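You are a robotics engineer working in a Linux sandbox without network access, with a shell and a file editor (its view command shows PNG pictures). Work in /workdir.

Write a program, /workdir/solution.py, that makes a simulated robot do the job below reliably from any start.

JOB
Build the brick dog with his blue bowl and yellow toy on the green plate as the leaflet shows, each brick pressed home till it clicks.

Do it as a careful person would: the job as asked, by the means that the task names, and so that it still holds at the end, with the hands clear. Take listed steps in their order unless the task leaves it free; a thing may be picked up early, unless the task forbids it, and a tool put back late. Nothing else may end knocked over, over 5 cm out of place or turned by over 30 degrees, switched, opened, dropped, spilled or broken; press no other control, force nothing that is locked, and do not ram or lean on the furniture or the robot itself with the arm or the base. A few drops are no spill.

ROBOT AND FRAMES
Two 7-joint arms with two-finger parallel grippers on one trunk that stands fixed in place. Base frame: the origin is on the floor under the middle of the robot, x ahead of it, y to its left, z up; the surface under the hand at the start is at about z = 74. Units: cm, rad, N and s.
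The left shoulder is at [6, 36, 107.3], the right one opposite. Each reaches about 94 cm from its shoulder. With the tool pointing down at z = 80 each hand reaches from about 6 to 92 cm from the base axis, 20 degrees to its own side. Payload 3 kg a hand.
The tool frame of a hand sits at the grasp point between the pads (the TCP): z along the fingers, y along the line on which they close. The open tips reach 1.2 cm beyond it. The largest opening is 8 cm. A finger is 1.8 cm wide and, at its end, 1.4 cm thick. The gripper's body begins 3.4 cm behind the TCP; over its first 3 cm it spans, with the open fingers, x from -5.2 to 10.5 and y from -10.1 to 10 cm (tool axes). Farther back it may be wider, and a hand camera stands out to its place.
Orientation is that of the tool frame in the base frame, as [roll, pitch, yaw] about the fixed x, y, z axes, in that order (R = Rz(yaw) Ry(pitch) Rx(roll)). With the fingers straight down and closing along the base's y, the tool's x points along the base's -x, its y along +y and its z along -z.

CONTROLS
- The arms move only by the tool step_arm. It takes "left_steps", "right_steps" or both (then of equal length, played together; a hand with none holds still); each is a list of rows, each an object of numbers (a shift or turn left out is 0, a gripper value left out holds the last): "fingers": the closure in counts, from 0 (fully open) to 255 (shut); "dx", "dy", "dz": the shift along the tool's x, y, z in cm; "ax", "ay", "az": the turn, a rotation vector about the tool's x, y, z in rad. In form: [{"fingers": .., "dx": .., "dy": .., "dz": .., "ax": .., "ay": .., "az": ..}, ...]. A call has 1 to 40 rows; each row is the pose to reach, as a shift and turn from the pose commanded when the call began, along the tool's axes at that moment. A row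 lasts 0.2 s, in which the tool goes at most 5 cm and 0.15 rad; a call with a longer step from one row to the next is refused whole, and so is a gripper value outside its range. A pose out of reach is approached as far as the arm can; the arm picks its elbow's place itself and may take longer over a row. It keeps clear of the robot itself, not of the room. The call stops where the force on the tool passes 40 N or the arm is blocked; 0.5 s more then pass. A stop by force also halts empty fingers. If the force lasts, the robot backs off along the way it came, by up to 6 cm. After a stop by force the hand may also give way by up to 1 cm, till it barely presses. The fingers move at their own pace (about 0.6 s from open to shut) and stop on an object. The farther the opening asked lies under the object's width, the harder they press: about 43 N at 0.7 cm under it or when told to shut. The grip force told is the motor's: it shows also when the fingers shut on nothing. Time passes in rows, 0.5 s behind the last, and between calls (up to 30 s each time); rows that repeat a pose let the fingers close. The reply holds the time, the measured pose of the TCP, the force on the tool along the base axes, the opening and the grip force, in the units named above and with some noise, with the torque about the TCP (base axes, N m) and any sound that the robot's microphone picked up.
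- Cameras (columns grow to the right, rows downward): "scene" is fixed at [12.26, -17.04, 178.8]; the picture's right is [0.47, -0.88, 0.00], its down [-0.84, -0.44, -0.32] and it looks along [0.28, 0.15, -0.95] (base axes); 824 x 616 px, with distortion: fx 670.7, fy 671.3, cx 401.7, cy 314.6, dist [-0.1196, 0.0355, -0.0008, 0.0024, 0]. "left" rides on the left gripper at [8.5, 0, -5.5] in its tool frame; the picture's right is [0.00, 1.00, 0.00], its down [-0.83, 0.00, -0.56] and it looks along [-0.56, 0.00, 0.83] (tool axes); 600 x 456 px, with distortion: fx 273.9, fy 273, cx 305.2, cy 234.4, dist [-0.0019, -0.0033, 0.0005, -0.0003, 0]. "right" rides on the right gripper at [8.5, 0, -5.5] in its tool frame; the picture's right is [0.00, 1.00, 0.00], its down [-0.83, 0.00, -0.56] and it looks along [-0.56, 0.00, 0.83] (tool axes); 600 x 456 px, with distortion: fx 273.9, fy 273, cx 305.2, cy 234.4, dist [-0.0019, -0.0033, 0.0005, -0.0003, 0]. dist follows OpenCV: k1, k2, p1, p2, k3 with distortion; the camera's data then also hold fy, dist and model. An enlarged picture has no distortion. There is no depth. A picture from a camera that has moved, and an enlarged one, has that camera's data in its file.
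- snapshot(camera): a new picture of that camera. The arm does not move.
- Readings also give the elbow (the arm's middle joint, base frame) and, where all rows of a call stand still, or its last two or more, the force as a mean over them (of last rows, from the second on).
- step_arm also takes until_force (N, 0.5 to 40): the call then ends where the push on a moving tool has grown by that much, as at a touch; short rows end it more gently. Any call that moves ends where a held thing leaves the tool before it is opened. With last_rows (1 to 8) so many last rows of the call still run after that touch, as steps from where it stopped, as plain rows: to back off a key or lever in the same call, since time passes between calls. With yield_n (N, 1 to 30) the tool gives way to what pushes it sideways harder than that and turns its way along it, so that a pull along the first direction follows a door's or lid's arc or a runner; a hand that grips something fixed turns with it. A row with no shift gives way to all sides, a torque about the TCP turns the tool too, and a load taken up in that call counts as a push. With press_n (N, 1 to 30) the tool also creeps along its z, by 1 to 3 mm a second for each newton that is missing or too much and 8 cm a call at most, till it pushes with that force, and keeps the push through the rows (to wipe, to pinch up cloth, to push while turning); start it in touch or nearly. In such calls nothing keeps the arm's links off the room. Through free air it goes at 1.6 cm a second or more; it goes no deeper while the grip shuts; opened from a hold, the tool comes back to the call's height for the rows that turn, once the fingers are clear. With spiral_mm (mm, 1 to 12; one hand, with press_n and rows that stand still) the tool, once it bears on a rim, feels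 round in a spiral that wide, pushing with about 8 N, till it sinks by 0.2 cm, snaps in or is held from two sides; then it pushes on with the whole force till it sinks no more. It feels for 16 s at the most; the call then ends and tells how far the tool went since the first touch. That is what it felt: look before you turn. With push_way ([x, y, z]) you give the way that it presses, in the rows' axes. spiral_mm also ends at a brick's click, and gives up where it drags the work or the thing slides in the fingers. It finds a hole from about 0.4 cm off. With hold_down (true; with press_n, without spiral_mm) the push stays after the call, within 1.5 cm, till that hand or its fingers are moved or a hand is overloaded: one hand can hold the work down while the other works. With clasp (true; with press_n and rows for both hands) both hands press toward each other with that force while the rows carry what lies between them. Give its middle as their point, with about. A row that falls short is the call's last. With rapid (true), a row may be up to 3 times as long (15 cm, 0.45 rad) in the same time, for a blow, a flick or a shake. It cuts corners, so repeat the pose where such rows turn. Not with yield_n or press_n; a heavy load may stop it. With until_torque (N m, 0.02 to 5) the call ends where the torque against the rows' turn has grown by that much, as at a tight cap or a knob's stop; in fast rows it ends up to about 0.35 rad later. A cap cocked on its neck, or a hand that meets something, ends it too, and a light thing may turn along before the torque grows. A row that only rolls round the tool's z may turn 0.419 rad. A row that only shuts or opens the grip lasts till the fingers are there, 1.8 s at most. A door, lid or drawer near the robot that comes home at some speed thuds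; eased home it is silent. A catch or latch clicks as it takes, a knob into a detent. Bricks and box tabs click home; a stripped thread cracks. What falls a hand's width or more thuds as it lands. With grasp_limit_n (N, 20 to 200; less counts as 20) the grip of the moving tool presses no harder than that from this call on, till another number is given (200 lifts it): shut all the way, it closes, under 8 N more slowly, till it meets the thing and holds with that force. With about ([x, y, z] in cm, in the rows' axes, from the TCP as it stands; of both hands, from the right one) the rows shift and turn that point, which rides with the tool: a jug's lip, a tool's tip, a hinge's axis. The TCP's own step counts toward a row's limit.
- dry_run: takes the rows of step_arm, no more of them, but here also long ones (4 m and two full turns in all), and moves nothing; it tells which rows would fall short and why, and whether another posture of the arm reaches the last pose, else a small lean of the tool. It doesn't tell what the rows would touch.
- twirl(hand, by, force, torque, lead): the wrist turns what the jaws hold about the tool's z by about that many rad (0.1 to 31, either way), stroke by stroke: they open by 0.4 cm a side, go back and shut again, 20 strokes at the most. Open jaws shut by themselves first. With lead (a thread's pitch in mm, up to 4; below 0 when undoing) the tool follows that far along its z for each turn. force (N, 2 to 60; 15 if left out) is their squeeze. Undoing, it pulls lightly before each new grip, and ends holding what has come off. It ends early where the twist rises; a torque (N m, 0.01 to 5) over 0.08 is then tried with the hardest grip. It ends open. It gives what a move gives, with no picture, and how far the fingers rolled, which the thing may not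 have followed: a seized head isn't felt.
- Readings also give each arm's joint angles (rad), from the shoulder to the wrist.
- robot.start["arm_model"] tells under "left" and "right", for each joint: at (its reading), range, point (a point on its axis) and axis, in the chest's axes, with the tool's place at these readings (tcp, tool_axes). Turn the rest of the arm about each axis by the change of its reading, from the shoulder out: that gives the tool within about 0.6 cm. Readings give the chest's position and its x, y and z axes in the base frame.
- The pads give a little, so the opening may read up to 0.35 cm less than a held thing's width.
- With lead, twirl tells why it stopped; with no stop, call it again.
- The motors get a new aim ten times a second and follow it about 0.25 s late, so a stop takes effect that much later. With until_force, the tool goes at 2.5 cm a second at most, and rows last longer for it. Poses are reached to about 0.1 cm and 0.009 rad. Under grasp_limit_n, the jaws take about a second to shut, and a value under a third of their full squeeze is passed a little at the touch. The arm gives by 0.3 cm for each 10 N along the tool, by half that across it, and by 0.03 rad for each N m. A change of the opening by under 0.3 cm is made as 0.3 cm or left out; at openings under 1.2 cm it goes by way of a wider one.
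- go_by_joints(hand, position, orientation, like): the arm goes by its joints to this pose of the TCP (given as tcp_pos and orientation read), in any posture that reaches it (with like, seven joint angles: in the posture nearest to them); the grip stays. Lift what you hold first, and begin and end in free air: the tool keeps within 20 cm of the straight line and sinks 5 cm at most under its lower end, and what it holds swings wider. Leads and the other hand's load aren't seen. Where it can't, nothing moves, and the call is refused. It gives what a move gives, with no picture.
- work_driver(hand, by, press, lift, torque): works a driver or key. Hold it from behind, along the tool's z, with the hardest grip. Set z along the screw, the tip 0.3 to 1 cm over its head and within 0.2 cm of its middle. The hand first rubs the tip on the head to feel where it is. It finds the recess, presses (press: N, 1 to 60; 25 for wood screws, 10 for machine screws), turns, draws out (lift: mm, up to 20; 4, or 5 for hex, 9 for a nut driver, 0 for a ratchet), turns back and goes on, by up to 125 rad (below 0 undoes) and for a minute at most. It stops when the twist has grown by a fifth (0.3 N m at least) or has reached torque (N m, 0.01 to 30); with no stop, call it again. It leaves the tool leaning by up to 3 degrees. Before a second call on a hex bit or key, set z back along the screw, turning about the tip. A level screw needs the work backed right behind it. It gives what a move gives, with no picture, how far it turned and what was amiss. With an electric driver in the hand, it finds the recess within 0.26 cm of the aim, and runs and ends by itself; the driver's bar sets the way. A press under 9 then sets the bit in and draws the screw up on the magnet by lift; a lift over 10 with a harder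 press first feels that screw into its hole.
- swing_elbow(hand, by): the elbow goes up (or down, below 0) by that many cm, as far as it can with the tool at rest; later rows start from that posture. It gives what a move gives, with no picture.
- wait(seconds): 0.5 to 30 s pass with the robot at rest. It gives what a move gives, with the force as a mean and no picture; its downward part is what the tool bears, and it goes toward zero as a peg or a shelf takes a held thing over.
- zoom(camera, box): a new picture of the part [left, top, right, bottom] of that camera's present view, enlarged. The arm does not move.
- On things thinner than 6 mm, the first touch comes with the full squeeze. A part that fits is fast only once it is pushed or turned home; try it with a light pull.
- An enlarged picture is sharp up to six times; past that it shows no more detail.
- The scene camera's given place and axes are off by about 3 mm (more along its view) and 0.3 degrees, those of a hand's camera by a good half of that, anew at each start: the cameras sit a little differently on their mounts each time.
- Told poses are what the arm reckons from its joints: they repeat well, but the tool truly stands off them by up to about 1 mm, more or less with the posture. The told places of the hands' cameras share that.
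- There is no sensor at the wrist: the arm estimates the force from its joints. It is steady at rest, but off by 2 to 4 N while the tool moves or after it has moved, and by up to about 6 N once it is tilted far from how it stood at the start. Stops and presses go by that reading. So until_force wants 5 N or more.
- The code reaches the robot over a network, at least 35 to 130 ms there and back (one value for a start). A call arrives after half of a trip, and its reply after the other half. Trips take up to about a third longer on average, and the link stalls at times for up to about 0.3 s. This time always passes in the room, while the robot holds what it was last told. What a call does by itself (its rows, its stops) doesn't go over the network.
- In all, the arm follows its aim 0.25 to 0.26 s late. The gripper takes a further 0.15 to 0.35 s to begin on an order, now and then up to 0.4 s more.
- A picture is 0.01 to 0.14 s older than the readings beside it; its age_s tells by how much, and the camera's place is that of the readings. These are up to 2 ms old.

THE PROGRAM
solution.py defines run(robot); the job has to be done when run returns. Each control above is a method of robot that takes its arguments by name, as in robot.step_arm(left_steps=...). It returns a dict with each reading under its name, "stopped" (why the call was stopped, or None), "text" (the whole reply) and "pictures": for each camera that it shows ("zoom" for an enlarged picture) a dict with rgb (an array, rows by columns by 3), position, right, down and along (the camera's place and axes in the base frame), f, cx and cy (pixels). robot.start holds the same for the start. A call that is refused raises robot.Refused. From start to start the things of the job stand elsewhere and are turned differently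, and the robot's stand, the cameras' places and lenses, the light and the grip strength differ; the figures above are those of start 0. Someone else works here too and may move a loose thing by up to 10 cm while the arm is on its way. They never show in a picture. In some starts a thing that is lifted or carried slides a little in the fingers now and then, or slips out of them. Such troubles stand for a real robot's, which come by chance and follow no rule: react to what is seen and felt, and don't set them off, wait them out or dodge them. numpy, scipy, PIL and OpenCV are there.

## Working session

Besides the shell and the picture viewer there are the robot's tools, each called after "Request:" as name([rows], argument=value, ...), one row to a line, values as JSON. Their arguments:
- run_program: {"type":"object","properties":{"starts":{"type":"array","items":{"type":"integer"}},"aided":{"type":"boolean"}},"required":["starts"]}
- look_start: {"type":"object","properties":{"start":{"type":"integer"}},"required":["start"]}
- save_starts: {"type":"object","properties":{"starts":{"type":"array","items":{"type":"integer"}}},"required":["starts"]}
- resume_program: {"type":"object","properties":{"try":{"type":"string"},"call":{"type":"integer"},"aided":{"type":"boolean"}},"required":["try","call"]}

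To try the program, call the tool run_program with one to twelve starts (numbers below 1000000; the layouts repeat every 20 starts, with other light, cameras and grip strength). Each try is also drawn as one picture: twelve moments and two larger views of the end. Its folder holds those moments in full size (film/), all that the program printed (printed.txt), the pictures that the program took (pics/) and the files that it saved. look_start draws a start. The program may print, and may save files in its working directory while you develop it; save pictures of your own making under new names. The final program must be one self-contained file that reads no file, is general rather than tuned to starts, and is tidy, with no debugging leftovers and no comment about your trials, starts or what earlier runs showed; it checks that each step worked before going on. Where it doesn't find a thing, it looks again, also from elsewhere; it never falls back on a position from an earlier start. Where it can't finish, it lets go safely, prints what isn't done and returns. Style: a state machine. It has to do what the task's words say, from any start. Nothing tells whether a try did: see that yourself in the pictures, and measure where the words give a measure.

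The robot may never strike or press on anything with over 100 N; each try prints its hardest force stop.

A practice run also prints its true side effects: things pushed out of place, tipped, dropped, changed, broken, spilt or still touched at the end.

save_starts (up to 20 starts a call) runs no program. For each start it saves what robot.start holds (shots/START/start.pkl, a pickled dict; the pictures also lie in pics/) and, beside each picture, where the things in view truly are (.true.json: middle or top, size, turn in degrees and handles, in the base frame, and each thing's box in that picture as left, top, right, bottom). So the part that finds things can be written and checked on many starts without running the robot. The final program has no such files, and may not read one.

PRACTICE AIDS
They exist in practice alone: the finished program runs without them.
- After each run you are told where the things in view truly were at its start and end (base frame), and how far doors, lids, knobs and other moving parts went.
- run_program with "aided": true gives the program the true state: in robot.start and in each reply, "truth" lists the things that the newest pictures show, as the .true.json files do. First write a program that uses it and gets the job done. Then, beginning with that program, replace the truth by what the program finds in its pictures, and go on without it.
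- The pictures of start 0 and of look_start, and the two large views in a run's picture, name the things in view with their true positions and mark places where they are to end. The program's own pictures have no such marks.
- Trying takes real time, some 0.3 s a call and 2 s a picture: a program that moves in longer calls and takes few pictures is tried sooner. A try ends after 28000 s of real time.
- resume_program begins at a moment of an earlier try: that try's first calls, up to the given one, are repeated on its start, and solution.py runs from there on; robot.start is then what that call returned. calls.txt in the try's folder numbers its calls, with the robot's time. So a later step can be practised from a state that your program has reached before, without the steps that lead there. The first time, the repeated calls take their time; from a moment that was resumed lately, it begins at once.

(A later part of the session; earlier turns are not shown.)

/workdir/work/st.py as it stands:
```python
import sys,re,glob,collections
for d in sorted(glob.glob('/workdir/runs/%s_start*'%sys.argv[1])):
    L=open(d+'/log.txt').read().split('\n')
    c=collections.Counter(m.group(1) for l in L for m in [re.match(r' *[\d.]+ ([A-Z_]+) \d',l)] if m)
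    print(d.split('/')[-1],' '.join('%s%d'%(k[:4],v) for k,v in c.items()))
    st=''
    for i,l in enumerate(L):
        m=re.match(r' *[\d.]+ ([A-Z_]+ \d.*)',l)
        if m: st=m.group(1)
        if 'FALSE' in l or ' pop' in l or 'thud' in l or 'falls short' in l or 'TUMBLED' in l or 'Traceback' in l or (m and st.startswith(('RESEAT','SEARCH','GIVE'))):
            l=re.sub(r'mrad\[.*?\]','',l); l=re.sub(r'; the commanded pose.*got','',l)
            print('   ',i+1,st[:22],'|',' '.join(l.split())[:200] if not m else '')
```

Request:
run_program(starts=[72,73,74,75,76,77,78,79,80,81,82,83])

```text
start 72: the program ran to its end; ended at 600 s after 483 calls; force stops 0; side effects: none; picture: runs/036_start72/film.png
truly, at the start (base frame, cm): green base plate middle [63.0, -24.3, 74.5], turned 170.0 degrees; white two-by-two brick middle [45.4, -26.0, 75.2], turned -83.0 degrees; white two-by-two brick middle [65.0, -34.4, 75.2], turned 170.0 degrees; blue two-by-two brick middle [56.5, -36.4, 75.2], turned -119.0 degrees; yellow two-by-two brick middle [46.7, 20.9, 75.2], turned 101.0 degrees; brown two-by-eight building plate middle [41.0, -38.4, 74.5], turned 33.0 degrees; orange two-by-two building plate middle [56.5, 4.7, 74.5], turned 140.0 degrees; brown two-by-four brick middle [47.4, -58.6, 75.2], turned -92.0 degrees; white two-by-two brick middle [38.3, -14.1, 75.2], turned -153.0 degrees; brown two-by-two brick middle [66.2, -10.6, 75.2], turned -34.0 degrees; black two-by-two building plate middle [50.6, 1.3, 74.5], turned 153.0 degrees; red two-by-two building plate middle [71.8, -52.8, 74.5], turned 178.0 degrees; brown one-by-two brick middle [57.5, -3.2, 75.2], turned -125.0 degrees; beige two-by-three brick middle [40.2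, 9.6, 75.2], turned -163.0 degrees; white one-by-two building plate middle [45.4, -11.4, 74.5], turned -113.0 degrees; black one-by-two building plate middle [60.9, 15.6, 74.5], turned -123.0 degrees
truly, at the end (base frame, cm): green base plate middle [62.9, -24.4, 74.5], turned 171.0 degrees; white two-by-two brick middle [59.7, -23.9, 75.8], turned -99.0 degrees; white two-by-two brick middle [69.2, -25.4, 75.8], turned 81.0 degrees; blue two-by-two brick middle [54.5, -26.4, 75.8], turned -9.0 degrees; yellow two-by-two brick middle [55.5, -20.0, 75.8], turned 171.0 degrees; brown two-by-eight building plate middle [64.5, -24.6, 77.1], turned -9.0 degrees; orange two-by-two building plate middle [54.5, -26.4, 77.1], turned -99.0 degrees; brown two-by-four brick middle [67.6, -25.1, 78.4], turned -9.0 degrees; white two-by-two brick middle [62.9, -24.4, 78.4], turned 171.0 degrees; brown two-by-two brick middle [59.7, -23.9, 78.4], turned -9.0 degrees; black two-by-two building plate middle [66.0, -24.9, 79.7], turned 81.0 degrees; red two-by-two building plate middle [59.7, -23.9, 79.6], turned 171.0 degrees; brown one-by-two brick middle [70.0, -25.5, 80.3], turned -99.0 degrees; beige two-by-three brick middle [58.9, -23.8, 80.9], turned 171.0 degrees; white one-by-two building plate middle [70.0, -25.5, 81.6], turned -99.0 degrees; black one-by-two building plate middle [57.4, -23.5, 82.2], turned 81.0 degrees
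The dog, his bowl and his toy are built.

start 73: the program ran to its end; ended at 710 s after 534 calls; force stops 0; side effects: none; picture: runs/036_start73/film.png
truly, at the start (base frame, cm): green base plate middle [46.2, -14.8, 74.5], turned -166.0 degrees; white two-by-two brick middle [65.2, -25.3, 75.2], turned -6.0 degrees; white two-by-two brick middle [37.7, -54.1, 75.2], turned -149.0 degrees; blue two-by-two brick middle [33.1, -37.8, 75.2], turned 173.0 degrees; yellow two-by-two brick middle [69.8, 4.1, 75.2], turned -70.0 degrees; brown two-by-eight building plate middle [54.4, -51.9, 74.5], turned -173.0 degrees; orange two-by-two building plate middle [44.2, -33.7, 74.5], turned -177.0 degrees; brown two-by-four brick middle [46.0, -43.7, 75.2], turned -46.0 degrees; white two-by-two brick middle [33.4, -26.8, 75.2], turned -59.0 degrees; brown two-by-two brick middle [61.1, 14.2, 75.2], turned -127.0 degrees; black two-by-two building plate middle [61.0, 1.0, 74.5], turned -3.0 degrees; red two-by-two building plate middle [35.4, -45.2, 74.5], turned 67.0 degrees; brown one-by-two brick middle [41.0, -1.5, 75.2], turned 43.0 degrees; beige two-by-three brick middle [49.2, 23.6, 75.2], turned 68.0 degrees; white one-by-two building plate middle [65.2, -34.8, 74.5], turned -176.0 degrees; black one-by-two building plate middle [39.7, 16.3, 74.5], turned 12.0 degrees
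truly, at the end (base frame, cm): green base plate middle [45.9, -14.9, 74.5], turned -165.0 degrees; white two-by-two brick middle [39.7, -16.5, 75.8], turned 105.0 degrees; white two-by-two brick middle [49.0, -14.0, 75.8], turned -75.0 degrees; blue two-by-two brick middle [52.8, -9.7, 75.8], turned -165.0 degrees; yellow two-by-two brick middle [54.5, -15.9, 75.8], turned -75.0 degrees; brown two-by-eight building plate middle [44.4, -15.3, 77.1], turned -165.0 degrees; orange two-by-two building plate middle [52.8, -9.7, 77.1], turned -165.0 degrees; brown two-by-four brick middle [41.3, -16.1, 78.4], turned -165.0 degrees; white two-by-two brick middle [45.9, -14.9, 78.4], turned 15.0 degrees; brown two-by-two brick middle [49.0, -14.0, 82.9], turned -75.0 degrees; black two-by-two building plate middle [42.8, -15.7, 79.7], turned 15.0 degrees; red two-by-two building plate middle [49.0, -14.0, 79.7], turned 105.0 degrees; brown one-by-two brick middle [39.0, -16.7, 80.3], turned 105.0 degrees; beige two-by-three brick middle [49.8, -13.8, 80.9], turned 15.0 degrees; white one-by-two building plate middle [39.0, -16.7, 81.6], turned -75.0 degrees; black one-by-two building plate middle [51.3, -13.4, 82.2], turned -75.0 degrees
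The dog, his bowl and his toy are built.

start 74: the program ran to its end; ended at 701 s after 549 calls; force stops 0; side effects: none; picture: runs/036_start74/film.png
truly, at the start (base frame, cm): green base plate middle [49.3, -30.4, 74.5], turned -174.0 degrees; white two-by-two brick middle [60.6, -59.3, 75.2], turned 99.0 degrees; white two-by-two brick middle [35.4, -36.8, 75.2], turned -2.0 degrees; blue two-by-two brick middle [55.0, -67.0, 75.2], turned -174.0 degrees; yellow two-by-two brick middle [33.2, -15.7, 75.2], turned 99.0 degrees; brown two-by-eight building plate middle [61.3, -46.2, 74.5], turned -141.0 degrees; orange two-by-two building plate middle [49.7, -7.8, 74.5], turned 53.0 degrees; brown two-by-four brick middle [32.0, -26.8, 75.2], turned 43.0 degrees; white two-by-two brick middle [28.1, -52.4, 75.2], turned 62.0 degrees; brown two-by-two brick middle [59.7, -7.4, 75.2], turned 79.0 degrees; black two-by-two building plate middle [35.6, 21.3, 74.5], turned 68.0 degrees; red two-by-two building plate middle [45.9, -42.4, 74.5], turned 93.0 degrees; brown one-by-two brick middle [28.9, -2.9, 75.2], turned -84.0 degrees; beige two-by-three brick middle [38.4, -9.4, 75.2], turned 52.0 degrees; white one-by-two building plate middle [49.6, -16.9, 74.5], turned 15.0 degrees; black one-by-two building plate middle [48.9, 24.6, 74.5], turned 105.0 degrees
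truly, at the end (base frame, cm): green base plate middle [49.1, -30.4, 74.5], turned -172.0 degrees; white two-by-two brick middle [42.8, -31.2, 75.8], turned -82.0 degrees; white two-by-two brick middle [49.1, -30.4, 78.4], turned 8.0 degrees; blue two-by-two brick middle [56.6, -26.1, 75.8], turned -172.0 degrees; yellow two-by-two brick middle [57.5, -32.4, 75.8], turned 98.0 degrees; brown two-by-eight building plate middle [47.6, -30.6, 77.1], turned -172.0 degrees; orange two-by-two building plate middle [56.6, -26.1, 77.1], turned 8.0 degrees; brown two-by-four brick middle [44.4, -31.0, 78.4], turned -172.0 degrees; white two-by-two brick middle [52.3, -29.9, 75.8], turned -172.0 degrees; brown two-by-two brick middle [52.3, -29.9, 78.4], turned 98.0 degrees; black two-by-two building plate middle [46.0, -30.8, 79.7], turned 98.0 degrees; red two-by-two building plate middle [52.3, -29.9, 79.6], turned 8.0 degrees; brown one-by-two brick middle [42.0, -31.3, 80.3], turned 98.0 degrees; beige two-by-three brick middle [53.1, -29.8, 80.9], turned 8.0 degrees; white one-by-two building plate middle [42.0, -31.3, 81.6], turned -82.0 degrees; black one-by-two building plate middle [54.7, -29.6, 82.2], turned -82.0 degrees
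The dog, his bowl and his toy are built.

start 75: the program ran to its end; ended at 673 s after 529 calls; force stops 0; side effects: none; picture: runs/036_start75/film.png
truly, at the start (base frame, cm): green base plate middle [40.3, -17.5, 74.5], turned -100.0 degrees; white two-by-two brick middle [47.7, -31.6, 75.2], turned 71.0 degrees; white two-by-two brick middle [37.0, -39.2, 75.2], turned -60.0 degrees; blue two-by-two brick middle [33.1, -31.4, 75.2], turned 9.0 degrees; yellow two-by-two brick middle [65.1, 8.0, 75.2], turned 49.0 degrees; brown two-by-eight building plate middle [60.2, -43.1, 74.5], turned 73.0 degrees; orange two-by-two building plate middle [29.9, 26.7, 74.5], turned -114.0 degrees; brown two-by-four brick middle [28.8, -53.8, 75.2], turned 23.0 degrees; white two-by-two brick middle [51.0, -14.5, 75.2], turned -18.0 degrees; brown two-by-two brick middle [44.6, 10.5, 75.2], turned 4.0 degrees; black two-by-two building plate middle [29.3, 17.6, 74.5], turned -159.0 degrees; red two-by-two building plate middle [37.7, -60.0, 74.5], turned -24.0 degrees; brown one-by-two brick middle [36.1, -2.7, 75.2], turned 76.0 degrees; beige two-by-three brick middle [44.6, 1.0, 75.2], turned 32.0 degrees; white one-by-two building plate middle [43.5, -38.2, 74.5], turned -81.0 degrees; black one-by-two building plate middle [54.5, 17.2, 74.5], turned 99.0 degrees
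truly, at the end (base frame, cm): green base plate middle [41.0, -17.9, 74.5], turned -99.0 degrees; white two-by-two brick middle [41.5, -14.7, 75.8], turned 81.0 degrees; white two-by-two brick middle [41.0, -17.9, 78.4], turned -9.0 degrees; blue two-by-two brick middle [39.1, -9.5, 75.8], turned 171.0 degrees; yellow two-by-two brick middle [45.4, -10.5, 75.8], turned 81.0 degrees; brown two-by-eight building plate middle [40.7, -19.5, 77.1], turned 81.0 degrees; orange two-by-two building plate middle [39.1, -9.5, 77.1], turned -99.0 degrees; brown two-by-four brick middle [40.2, -22.6, 78.4], turned 81.0 degrees; white two-by-two brick middle [40.0, -24.2, 75.8], turned -9.0 degrees; brown two-by-two brick middle [41.5, -14.7, 78.4], turned -9.0 degrees; black two-by-two building plate middle [40.5, -21.0, 79.7], turned 171.0 degrees; red two-by-two building plate middle [41.5, -14.7, 79.7], turned 81.0 degrees; brown one-by-two brick middle [39.9, -25.0, 80.3], turned -9.0 degrees; beige two-by-three brick middle [41.6, -13.9, 80.9], turned 81.0 degrees; white one-by-two building plate middle [39.9, -25.0, 81.6], turned -9.0 degrees; black one-by-two building plate middle [41.8, -12.3, 82.2], turned -9.0 degrees
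The dog, his bowl and his toy are built.

start 76: the program ran to its end; ended at 670 s after 516 calls; force stops 0; side effects: none; picture: runs/036_start76/film.png
truly, at the start (base frame, cm): green base plate middle [49.5, -18.6, 74.5], turned -25.0 degrees; white two-by-two brick middle [71.7, -33.6, 75.2], turned 149.0 degrees; white two-by-two brick middle [76.1, -41.1, 75.2], turned -148.0 degrees; blue two-by-two brick middle [54.5, -32.3, 75.2], turned -153.0 degrees; yellow two-by-two brick middle [68.0, -11.8, 75.2], turned 3.0 degrees; brown two-by-eight building plate middle [73.0, -21.0, 74.5], turned -148.0 degrees; orange two-by-two building plate middle [49.1, -0.5, 74.5], turned 150.0 degrees; brown two-by-four brick middle [44.4, -37.3, 75.2], turned 166.0 degrees; white two-by-two brick middle [47.3, -49.9, 75.2], turned 76.0 degrees; brown two-by-two brick middle [47.2, 30.7, 75.2], turned 85.0 degrees; black two-by-two building plate middle [53.2, 6.4, 74.5], turned -16.0 degrees; red two-by-two building plate middle [63.7, -41.2, 74.5], turned 11.0 degrees; brown one-by-two brick middle [55.7, 11.2, 75.2], turned -13.0 degrees; beige two-by-three brick middle [58.7, -2.9, 75.2], turned -1.0 degrees; white one-by-two building plate middle [72.3, -4.3, 74.5], turned 33.0 degrees; black one-by-two building plate middle [70.0, 15.1, 74.5], turned 28.0 degrees
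truly, at the end (base frame, cm): green base plate middle [48.9, -18.4, 74.5], turned -25.0 degrees; white two-by-two brick middle [43.1, -15.7, 75.8], turned -115.0 degrees; white two-by-two brick middle [48.9, -18.4, 78.4], turned -115.0 degrees; blue two-by-two brick middle [57.5, -18.9, 75.8], turned -115.0 degrees; yellow two-by-two brick middle [54.8, -24.7, 75.8], turned 155.0 degrees; brown two-by-eight building plate middle [47.5, -17.8, 77.1], turned 155.0 degrees; orange two-by-two building plate middle [57.5, -18.9, 77.1], turned 155.0 degrees; brown two-by-four brick middle [44.6, -16.4, 78.4], turned -25.0 degrees; white two-by-two brick middle [51.8, -19.8, 75.8], turned 155.0 degrees; brown two-by-two brick middle [51.8, -19.8, 78.4], turned 65.0 degrees; black two-by-two building plate middle [46.0, -17.1, 79.7], turned 155.0 degrees; red two-by-two building plate middle [51.8, -19.8, 79.6], turned -25.0 degrees; brown one-by-two brick middle [42.4, -15.4, 80.3], turned -115.0 degrees; beige two-by-three brick middle [52.6, -20.1, 80.9], turned -25.0 degrees; white one-by-two building plate middle [42.4, -15.4, 81.6], turned 65.0 degrees; black one-by-two building plate middle [54.0, -20.8, 82.2], turned 65.0 degrees
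The dog, his bowl and his toy are built.

start 77: the program ran to its end; ended at 676 s after 548 calls; force stops 0; side effects: none; picture: runs/036_start77/film.png
truly, at the start (base frame, cm): green base plate middle [41.4, -17.4, 74.5], turned -3.0 degrees; white two-by-two brick middle [39.1, -2.1, 75.2], turned -134.0 degrees; white two-by-two brick middle [27.9, -26.7, 75.2], turned -127.0 degrees; blue two-by-two brick middle [31.2, -39.4, 75.2], turned 40.0 degrees; yellow two-by-two brick middle [37.2, 34.5, 75.2], turned 34.0 degrees; brown two-by-eight building plate middle [44.0, -40.4, 74.5], turned 52.0 degrees; orange two-by-two building plate middle [55.6, 1.6, 74.5], turned 13.0 degrees; brown two-by-four brick middle [49.6, -1.7, 75.2], turned -99.0 degrees; white two-by-two brick middle [29.4, -0.7, 75.2], turned -145.0 degrees; brown two-by-two brick middle [48.0, 8.0, 75.2], turned 121.0 degrees; black two-by-two building plate middle [27.4, -7.7, 74.5], turned 163.0 degrees; red two-by-two building plate middle [49.4, -27.4, 74.5], turned -32.0 degrees; brown one-by-two brick middle [32.7, 4.8, 75.2], turned 134.0 degrees; beige two-by-three brick middle [46.4, 23.5, 75.2], turned -17.0 degrees; white one-by-two building plate middle [41.2, -29.0, 74.5], turned 64.0 degrees; black one-by-two building plate middle [44.2, 14.8, 74.5], turned 55.0 degrees
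truly, at the end (base frame, cm): green base plate middle [41.4, -17.2, 74.5], turned -2.0 degrees; white two-by-two brick middle [35.0, -17.0, 75.8], turned -2.0 degrees; white two-by-two brick middle [41.4, -17.2, 78.4], turned 178.0 degrees; blue two-by-two brick middle [49.5, -14.2, 75.8], turned 178.0 degrees; yellow two-by-two brick middle [49.3, -20.6, 75.8], turned -2.0 degrees; brown two-by-eight building plate middle [39.8, -17.1, 77.1], turned 178.0 degrees; orange two-by-two building plate middle [49.5, -14.2, 77.1], turned -2.0 degrees; brown two-by-four brick middle [36.6, -17.0, 78.4], turned -2.0 degrees; white two-by-two brick middle [44.6, -17.3, 75.8], turned 178.0 degrees; brown two-by-two brick middle [44.6, -17.3, 78.4], turned 88.0 degrees; black two-by-two building plate middle [38.2, -17.1, 79.7], turned 178.0 degrees; red two-by-two building plate middle [44.6, -17.3, 79.7], turned -92.0 degrees; brown one-by-two brick middle [34.2, -16.9, 80.3], turned -92.0 degrees; beige two-by-three brick middle [45.4, -17.3, 80.9], turned -2.0 degrees; white one-by-two building plate middle [34.2, -16.9, 81.6], turned -92.0 degrees; black one-by-two building plate middle [47.0, -17.3, 82.2], turned -92.0 degrees
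The dog, his bowl and his toy are built.

start 78: the program ran to its end; ended at 645 s after 497 calls; force stops 0; side effects: none; picture: runs/036_start78/film.png
truly, at the start (base frame, cm): green base plate middle [47.2, -14.8, 74.5], turned 97.0 degrees; white two-by-two brick middle [43.1, -40.3, 75.2], turned 15.0 degrees; white two-by-two brick middle [50.1, 0.1, 75.2], turned -138.0 degrees; blue two-by-two brick middle [52.7, -37.0, 75.2], turned 152.0 degrees; yellow two-by-two brick middle [54.1, 28.6, 75.2], turned 163.0 degrees; brown two-by-eight building plate middle [61.8, -17.9, 74.5], turned 158.0 degrees; orange two-by-two building plate middle [65.0, 21.9, 74.5], turned -83.0 degrees; brown two-by-four brick middle [61.4, -5.8, 75.2], turned -21.0 degrees; white two-by-two brick middle [33.2, -18.7, 75.2], turned 67.0 degrees; brown two-by-two brick middle [46.3, 36.8, 75.2], turned 92.0 degrees; black two-by-two building plate middle [56.1, 0.3, 74.5], turned -104.0 degrees; red two-by-two building plate middle [43.4, -33.3, 74.5], turned 159.0 degrees; brown one-by-two brick middle [65.8, 6.1, 75.2], turned -88.0 degrees; beige two-by-three brick middle [42.8, 6.1, 75.2], turned 14.0 degrees; white one-by-two building plate middle [36.3, -42.8, 74.5], turned 138.0 degrees; black one-by-two building plate middle [51.8, 15.5, 74.5], turned -179.0 degrees
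truly, at the end (base frame, cm): green base plate middle [47.4, -14.6, 74.5], turned 98.0 degrees; white two-by-two brick middle [47.4, -14.6, 78.4], turned 8.0 degrees; white two-by-two brick middle [47.0, -11.5, 75.8], turned -172.0 degrees; blue two-by-two brick middle [43.2, -7.1, 75.8], turned -172.0 degrees; yellow two-by-two brick middle [49.5, -6.3, 75.8], turned -172.0 degrees; brown two-by-eight building plate middle [47.6, -16.2, 77.1], turned -82.0 degrees; orange two-by-two building plate middle [43.2, -7.1, 77.1], turned -172.0 degrees; brown two-by-four brick middle [48.1, -19.4, 78.4], turned -82.0 degrees; white two-by-two brick middle [48.3, -21.0, 75.8], turned 98.0 degrees; brown two-by-two brick middle [47.0, -11.5, 82.9], turned 8.0 degrees; black two-by-two building plate middle [47.9, -17.8, 79.7], turned -82.0 degrees; red two-by-two building plate middle [47.0, -11.5, 79.7], turned -172.0 degrees; brown one-by-two brick middle [48.4, -21.8, 80.3], turned -172.0 degrees; beige two-by-three brick middle [46.9, -10.7, 80.9], turned -82.0 degrees; white one-by-two building plate middle [48.4, -21.8, 81.6], turned 8.0 degrees; black one-by-two building plate middle [46.6, -9.1, 82.2], turned -172.0 degrees
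The dog, his bowl and his toy are built.

start 79: the program ran to its end; ended at 687 s after 523 calls; force stops 0; side effects: none; picture: runs/036_start79/film.png
truly, at the start (base frame, cm): green base plate middle [58.2, -13.0, 74.5], turned -172.0 degrees; white two-by-two brick middle [39.4, -27.8, 75.2], turned 130.0 degrees; white two-by-two brick middle [32.5, -0.3, 75.2], turned 73.0 degrees; blue two-by-two brick middle [33.1, -27.4, 75.2], turned 54.0 degrees; yellow two-by-two brick middle [51.4, 15.2, 75.2], turned -120.0 degrees; brown two-by-eight building plate middle [63.0, -38.5, 74.5], turned -87.0 degrees; orange two-by-two building plate middle [35.7, 22.1, 74.5], turned -63.0 degrees; brown two-by-four brick middle [63.8, -26.4, 75.2], turned 54.0 degrees; white two-by-two brick middle [45.5, -26.6, 75.2], turned -161.0 degrees; brown two-by-two brick middle [62.8, 1.1, 75.2], turned -139.0 degrees; black two-by-two building plate middle [50.7, -2.1, 74.5], turned -43.0 degrees; red two-by-two building plate middle [38.3, -6.9, 74.5], turned -87.0 degrees; brown one-by-two brick middle [40.3, 0.7, 75.2], turned 55.0 degrees; beige two-by-three brick middle [65.0, 27.3, 75.2], turned -110.0 degrees; white one-by-two building plate middle [55.5, -29.9, 74.5], turned -92.0 degrees; black one-by-two building plate middle [33.5, 7.5, 74.5], turned -36.0 degrees
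truly, at the end (base frame, cm): green base plate middle [58.4, -13.5, 74.5], turned -172.0 degrees; white two-by-two brick middle [61.6, -13.1, 75.8], turned -172.0 degrees; white two-by-two brick middle [58.4, -13.5, 78.4], turned 98.0 degrees; blue two-by-two brick middle [65.9, -9.3, 75.8], turned -172.0 degrees; yellow two-by-two brick middle [66.7, -15.6, 75.8], turned 98.0 degrees; brown two-by-eight building plate middle [56.8, -13.7, 77.1], turned 8.0 degrees; orange two-by-two building plate middle [65.9, -9.3, 77.1], turned -82.0 degrees; brown two-by-four brick middle [53.6, -14.2, 78.4], turned -172.0 degrees; white two-by-two brick middle [52.0, -14.4, 75.8], turned 8.0 degrees; brown two-by-two brick middle [61.6, -13.1, 78.4], turned -82.0 degrees; black two-by-two building plate middle [55.2, -13.9, 79.7], turned 8.0 degrees; red two-by-two building plate middle [61.6, -13.1, 79.7], turned -172.0 degrees; brown one-by-two brick middle [51.2, -14.5, 80.3], turned -82.0 degrees; beige two-by-three brick middle [62.3, -13.0, 80.9], turned 8.0 degrees; white one-by-two building plate middle [51.3, -14.5, 81.6], turned 98.0 degrees; black one-by-two building plate middle [63.9, -12.7, 82.2], turned -82.0 degrees
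The dog, his bowl and his toy are built.

start 80: the program ran to its end; ended at 657 s after 527 calls; force stops 0; side effects: none; picture: runs/036_start80/film.png
truly, at the start (base frame, cm): green base plate middle [41.6, -19.8, 74.5], turned 94.0 degrees; white two-by-two brick middle [30.9, -26.1, 75.2], turned 114.0 degrees; white two-by-two brick middle [56.5, 4.5, 75.2], turned -66.0 degrees; blue two-by-two brick middle [35.7, -35.5, 75.2], turned -54.0 degrees; yellow two-by-two brick middle [33.8, 7.5, 75.2], turned 35.0 degrees; brown two-by-eight building plate middle [30.3, -14.6, 74.5], turned -77.0 degrees; orange two-by-two building plate middle [46.5, 36.8, 74.5], turned -29.0 degrees; brown two-by-four brick middle [52.7, -41.0, 75.2], turned -22.0 degrees; white two-by-two brick middle [51.1, -16.7, 75.2], turned 38.0 degrees; brown two-by-two brick middle [51.8, 28.8, 75.2], turned -171.0 degrees; black two-by-two building plate middle [30.4, 38.4, 74.5], turned -2.0 degrees; red two-by-two building plate middle [69.3, -21.3, 74.5], turned -107.0 degrees; brown one-by-two brick middle [36.9, 15.8, 75.2], turned 15.0 degrees; beige two-by-three brick middle [55.3, 12.1, 75.2], turned 47.0 degrees; white one-by-two building plate middle [63.8, -30.5, 74.5], turned 99.0 degrees; black one-by-two building plate middle [56.4, 21.2, 74.5], turned 36.0 degrees
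truly, at the end (base frame, cm): green base plate middle [41.8, -19.8, 74.5], turned 94.0 degrees; white two-by-two brick middle [41.6, -16.6, 75.8], turned 94.0 degrees; white two-by-two brick middle [41.8, -19.8, 78.4], turned -86.0 degrees; blue two-by-two brick middle [38.1, -12.1, 75.8], turned 4.0 degrees; yellow two-by-two brick middle [44.4, -11.6, 75.8], turned 94.0 degrees; brown two-by-eight building plate middle [42.0, -21.4, 77.1], turned -86.0 degrees; orange two-by-two building plate middle [38.1, -12.1, 77.1], turned -176.0 degrees; brown two-by-four brick middle [42.2, -24.6, 78.4], turned 94.0 degrees; white two-by-two brick middle [42.3, -26.2, 75.8], turned 94.0 degrees; brown two-by-two brick middle [41.6, -16.6, 82.9], turned -176.0 degrees; black two-by-two building plate middle [42.1, -23.0, 79.7], turned -86.0 degrees; red two-by-two building plate middle [41.6, -16.6, 79.7], turned -86.0 degrees; brown one-by-two brick middle [42.4, -27.0, 80.3], turned -176.0 degrees; beige two-by-three brick middle [41.5, -15.8, 80.9], turned 94.0 degrees; white one-by-two building plate middle [42.4, -27.0, 81.6], turned 4.0 degrees; black one-by-two building plate middle [41.4, -14.2, 82.2], turned 4.0 degrees
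The dog, his bowl and his toy are built.

start 81: the program ran to its end; ended at 600 s after 492 calls; force stops 0; side effects: none; picture: runs/036_start81/film.png
truly, at the start (base frame, cm): green base plate middle [41.7, -22.4, 74.5], turned -161.0 degrees; white two-by-two brick middle [57.0, -34.9, 75.2], turned -19.0 degrees; white two-by-two brick middle [57.0, -45.5, 75.2], turned -112.0 degrees; blue two-by-two brick middle [60.6, -19.3, 75.2], turned -25.0 degrees; yellow two-by-two brick middle [38.7, 7.7, 75.2], turned -64.0 degrees; brown two-by-eight building plate middle [68.2, -41.1, 74.5], turned -115.0 degrees; orange two-by-two building plate middle [56.4, -2.6, 74.5], turned -121.0 degrees; brown two-by-four brick middle [39.6, -52.9, 75.2], turned 131.0 degrees; white two-by-two brick middle [42.9, -39.7, 75.2], turned -97.0 degrees; brown two-by-two brick middle [45.4, -7.9, 75.2], turned -151.0 degrees; black two-by-two building plate middle [35.5, -9.4, 74.5], turned -112.0 degrees; red two-by-two building plate middle [44.7, -64.5, 74.5], turned 42.0 degrees; brown one-by-two brick middle [42.1, 14.1, 75.2], turned 147.0 degrees; beige two-by-three brick middle [64.7, 17.5, 75.2], turned -32.0 degrees; white one-by-two building plate middle [49.5, -47.9, 74.5], turned 5.0 degrees; black one-by-two building plate middle [58.6, 8.9, 74.5], turned -78.0 degrees
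truly, at the end (base frame, cm): green base plate middle [41.4, -22.4, 74.5], turned -161.0 degrees; white two-by-two brick middle [44.4, -21.3, 75.8], turned 19.0 degrees; white two-by-two brick middle [41.4, -22.4, 78.4], turned -71.0 degrees; blue two-by-two brick middle [47.9, -16.7, 75.8], turned 19.0 degrees; yellow two-by-two brick middle [50.0, -22.8, 75.8], turned -71.0 degrees; brown two-by-eight building plate middle [39.9, -22.9, 77.1], turned -161.0 degrees; orange two-by-two building plate middle [47.9, -16.7, 77.1], turned -161.0 degrees; brown two-by-four brick middle [36.9, -24.0, 78.4], turned -161.0 degrees; white two-by-two brick middle [35.4, -24.5, 75.8], turned -71.0 degrees; brown two-by-two brick middle [44.4, -21.4, 78.4], turned -161.0 degrees; black two-by-two building plate middle [38.4, -23.5, 79.7], turned -161.0 degrees; red two-by-two building plate middle [44.4, -21.4, 79.7], turned 109.0 degrees; brown one-by-two brick middle [34.6, -24.8, 80.3], turned 109.0 degrees; beige two-by-three brick middle [45.2, -21.1, 80.9], turned 19.0 degrees; white one-by-two building plate middle [34.6, -24.8, 81.6], turned -71.0 degrees; black one-by-two building plate middle [46.7, -20.6, 82.2], turned -71.0 degrees
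The dog, his bowl and his toy are built.

start 82: the program ran to its end; ended at 734 s after 632 calls; force stops 0; side effects: none; picture: runs/036_start82/film.png
truly, at the start (base frame, cm): green base plate middle [45.3, -21.6, 74.5], turned -140.0 degrees; white two-by-two brick middle [46.5, -45.4, 75.2], turned 20.0 degrees; white two-by-two brick middle [32.5, -47.6, 75.2], turned -110.0 degrees; blue two-by-two brick middle [32.5, -56.4, 75.2], turned 82.0 degrees; yellow two-by-two brick middle [60.9, -5.6, 75.2], turned -146.0 degrees; brown two-by-eight building plate middle [66.9, -43.8, 74.5], turned -19.0 degrees; orange two-by-two building plate middle [37.1, 3.0, 74.5], turned 38.0 degrees; brown two-by-four brick middle [60.4, -25.8, 75.2], turned 71.0 degrees; white two-by-two brick middle [31.3, -17.0, 75.2], turned 11.0 degrees; brown two-by-two brick middle [52.5, 0.0, 75.2], turned -138.0 degrees; black two-by-two building plate middle [46.0, 6.4, 74.5], turned -147.0 degrees; red two-by-two building plate middle [33.8, -41.9, 74.5], turned -16.0 degrees; brown one-by-two brick middle [34.8, 23.6, 75.2], turned 57.0 degrees; beige two-by-three brick middle [38.8, 15.6, 75.2], turned 46.0 degrees; white one-by-two building plate middle [54.6, -44.2, 74.5], turned -157.0 degrees; black one-by-two building plate middle [39.6, 23.7, 74.5], turned 112.0 degrees
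truly, at the end (base frame, cm): green base plate middle [45.0, -22.1, 74.5], turned -138.0 degrees; white two-by-two brick middle [47.4, -19.9, 75.8], turned 42.0 degrees; white two-by-two brick middle [45.0, -22.1, 78.4], turned -138.0 degrees; blue two-by-two brick middle [48.8, -14.3, 75.8], turned 132.0 degrees; yellow two-by-two brick middle [53.1, -19.1, 75.8], turned -138.0 degrees; brown two-by-eight building plate middle [43.8, -23.2, 77.1], turned 42.0 degrees; orange two-by-two building plate middle [48.7, -14.3, 77.1], turned 42.0 degrees; brown two-by-four brick middle [41.5, -25.3, 78.4], turned -138.0 degrees; white two-by-two brick middle [40.3, -26.4, 75.8], turned -48.0 degrees; brown two-by-two brick middle [47.4, -19.9, 78.4], turned -138.0 degrees; black two-by-two building plate middle [42.6, -24.3, 79.7], turned -138.0 degrees; red two-by-two building plate middle [47.4, -19.9, 79.7], turned 42.0 degrees; brown one-by-two brick middle [39.7, -27.0, 80.3], turned -47.0 degrees; beige two-by-three brick middle [48.0, -19.4, 80.9], turned 42.0 degrees; white one-by-two building plate middle [39.7, -27.0, 81.6], turned -47.0 degrees; black one-by-two building plate middle [49.2, -18.3, 82.2], turned 132.0 degrees
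The dog, his bowl and his toy are built.

start 83: the program ran to its end; ended at 683 s after 549 calls; force stops 0; side effects: none; picture: runs/036_start83/film.png
truly, at the start (base frame, cm): green base plate middle [46.5, -10.5, 74.5], turned -107.0 degrees; white two-by-two brick middle [61.4, -22.4, 75.2], turned 169.0 degrees; white two-by-two brick middle [42.2, -58.2, 75.2], turned 158.0 degrees; blue two-by-two brick middle [43.1, -38.9, 75.2], turned 113.0 degrees; yellow two-by-two brick middle [62.0, 17.5, 75.2], turned -172.0 degrees; brown two-by-eight building plate middle [43.4, -27.8, 74.5], turned -159.0 degrees; orange two-by-two building plate middle [43.6, 14.7, 74.5], turned 65.0 degrees; brown two-by-four brick middle [45.5, -49.0, 75.2], turned -170.0 degrees; white two-by-two brick middle [35.0, -4.4, 75.2], turned 159.0 degrees; brown two-by-two brick middle [33.1, 14.9, 75.2], turned 130.0 degrees; black two-by-two building plate middle [33.4, 7.1, 74.5], turned 34.0 degrees; red two-by-two building plate middle [72.2, -29.6, 74.5], turned 15.0 degrees; brown one-by-two brick middle [57.4, 3.1, 75.2], turned 35.0 degrees; beige two-by-three brick middle [52.0, 13.2, 75.2], turned -10.0 degrees; white one-by-two building plate middle [63.1, -31.4, 74.5], turned 151.0 degrees; black one-by-two building plate middle [39.4, 19.7, 74.5], turned -23.0 degrees
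truly, at the end (base frame, cm): green base plate middle [46.6, -10.7, 74.5], turned -105.0 degrees; white two-by-two brick middle [45.8, -13.7, 75.8], turned 165.0 degrees; white two-by-two brick middle [46.6, -10.6, 78.4], turned -105.0 degrees; blue two-by-two brick middle [47.6, -19.2, 75.8], turned -15.0 degrees; yellow two-by-two brick middle [41.4, -17.6, 75.8], turned -105.0 degrees; brown two-by-eight building plate middle [47.0, -9.1, 77.1], turned -105.0 degrees; orange two-by-two building plate middle [47.6, -19.2, 77.1], turned 75.0 degrees; brown two-by-four brick middle [47.8, -6.0, 78.4], turned -105.0 degrees; brown two-by-two brick middle [45.8, -13.7, 78.4], turned 75.0 degrees; black two-by-two building plate middle [47.4, -7.6, 79.7], turned -15.0 degrees; red two-by-two building plate middle [45.8, -13.7, 79.7], turned 75.0 degrees; brown one-by-two brick middle [48.4, -3.7, 80.3], turned -15.0 degrees; beige two-by-three brick middle [45.5, -14.5, 80.9], turned -105.0 degrees; white one-by-two building plate middle [48.4, -3.7, 81.6], turned 165.0 degrees; black one-by-two building plate middle [45.1, -16.0, 82.2], turned -15.0 degrees; brown two-by-two brick middle [45.7, -13.7, 82.9], turned -105.0 degrees
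The dog, his bowl and his toy are built.
```

```bash
cd /workdir; cd work; python st.py 036 | sed 's/SURV1 CALI1 TAKE1 //; s/VERI17 PRIN17 //' | cut -c1-200; grep -c slipped ../runs/036_start*/log.txt | cut -d: -f2 | tr '\n' ' '; grep -l "UNREADABLE\|RECOLOURED" ../runs/03[56]_start*/log.txt; cat ../runs/036_start72/printed.txt
```

```text
036_start72 CHOO18 APPR17 GRAS17 CARR17 ALIG17 PRES17 FINI1
036_start73 CHOO20 APPR20 GRAS19 CARR18 ALIG17 PRES17 FIRM1 SET_1 FINI1
    177 PRESS 1 white 2x2 bric | 147.9 r 2 rows -> [ 49.18 -13.97 76.43] h-167 err mm[-0.2 -0.1 -0.3] F [-0.9, 0.9, 0.9] o 3.09 j0.1/-0.2/-2.7 pop
    635 GRASP 10 red 2x2 plate | 468.4 r 1 rows -> [ 35.32 -45.17 75.33] h-24 err mm[ 0.3 -0.2 0. ] F [-1.9, 0.3, 1.7] o 3.06 j-0.1/-0.4/0.4 pop
036_start74 CHOO20 APPR20 GRAS19 CARR18 ALIG17 PRES18 RECO1 SCAN2 SET_1 RESE1 FINI1
    879 RESEAT 14 black 1x2 pl | 
036_start75 CHOO20 APPR19 GRAS19 CARR18 ALIG17 PRES17 SET_3 FINI1
    394 GRASP 6 brown 2x4 bric | 290.2 dry run: falls short
036_start76 CHOO21 APPR19 GRAS18 CARR18 ALIG17 PRES17 SEAR1 SET_1 FINI1
    543 SEARCH 9 black 2x2 pla | 
036_start77 CHOO21 APPR21 GRAS20 CARR20 ALIG17 PRES17 SET_2 RECO1 FINI1
    263 SET_DOWN 3 blue 2x2 br | 195.5 r 7 rows -> [ 38.56 -50.24 75.77] h-0 err mm[-0.5 0.2 0.2] F [-1.6, 0.6, 0.8] o 3.09 j-0.7/0.5/-0.7 stopped in row 7 (right hand): the force on the tool changed 
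036_start78 CHOO19 APPR18 GRAS17 CARR17 ALIG17 PRES17 RECO1 FINI1
036_start79 CHOO21 APPR17 GRAS17 CARR18 ALIG17 PRES18 SEAR3 SCAN1 RESE2 FIRM2 FINI1
    676 CARRY 12 beige 2x3 bri | 474.6 l 12 rows -> [ 62.26 -12.84 87.56] h-172 err mm[ 15.9 -82. 50.6] F [1.3, -0.4, -0.6] o 3.09 j-1.6/-1.7/-1.6 FALSE
    763 SEARCH 14 black 1x2 pl | 
    773 SEARCH 14 black 1x2 pl | 
    778 SCAN 14 black 1x2 plat | 548.1 + black 1x2 plate [33.90 7.39 75.04 y53.6] 0.60 TUMBLED up[ 0. -0. -1.]
    784 SEARCH 14 black 1x2 pl | 
    833 RESEAT 14 black 1x2 pl | 
    849 RESEAT 14 black 1x2 pl | 
    861 FIRM_UP 14 black 1x2 p | 604.9 r 3 rows -> [ 63.74 -12.76 83.58] h7 err mm[-0.9 0.2 -4.3] F [1.5, -0.5, 9.6] o 0.0 j0.6/-0.5/0.6 click, pop
036_start80 CHOO20 APPR19 GRAS19 CARR19 ALIG17 PRES17 SET_2 FINI1
036_start81 CHOO19 APPR18 GRAS17 CARR17 ALIG17 PRES17 FINI1
036_start82 CHOO28 APPR26 GRAS26 CARR21 ALIG17 PRES18 SET_10 RECO1 RESE1 SEAR1 FINI1
    511 GRASP 7 white 2x2 bric | 333.6 dry run: falls short
    521 GRASP 7 white 2x2 bric | 341.7 dry run: falls short
    531 GRASP 7 white 2x2 bric | 346.6 dry run: falls short
    541 GRASP 7 white 2x2 bric | 355.0 dry run: falls short
    984 RESEAT 14 black 1x2 pl | 
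    1061 SEARCH 16 black 1x2 br | 
036_start83 CHOO22 APPR21 GRAS21 CARR21 ALIG17 PRES17 SET_4 RECO1 FINI1
0 0 0 0 0 1 0 0 0 0 1 1 The dog, his bowl and his toy are built.
```

```bash
cd /workdir && ls && ls runs 2>/dev/null | tail -5; cat work/lg.sh
```

```text
__pycache__
build.sh
pics
runs
shots
solution.py
src
start0
work
036_start79
036_start80
036_start81
036_start82
036_start83
#!/bin/bash
# lg.sh run_start from,to [exclude]
sed -n "$2p" /workdir/runs/$1/log.txt | grep -v "${3:-mount\|found\|pic}" | sed 's/; the commanded pose.*got//; s/stopped in row/stop/; s/(the readings.*//; s/ rows ->//; s/err mm//; s/mrad//' | tr -s ' ' | cut -c1-${4:-135}
```

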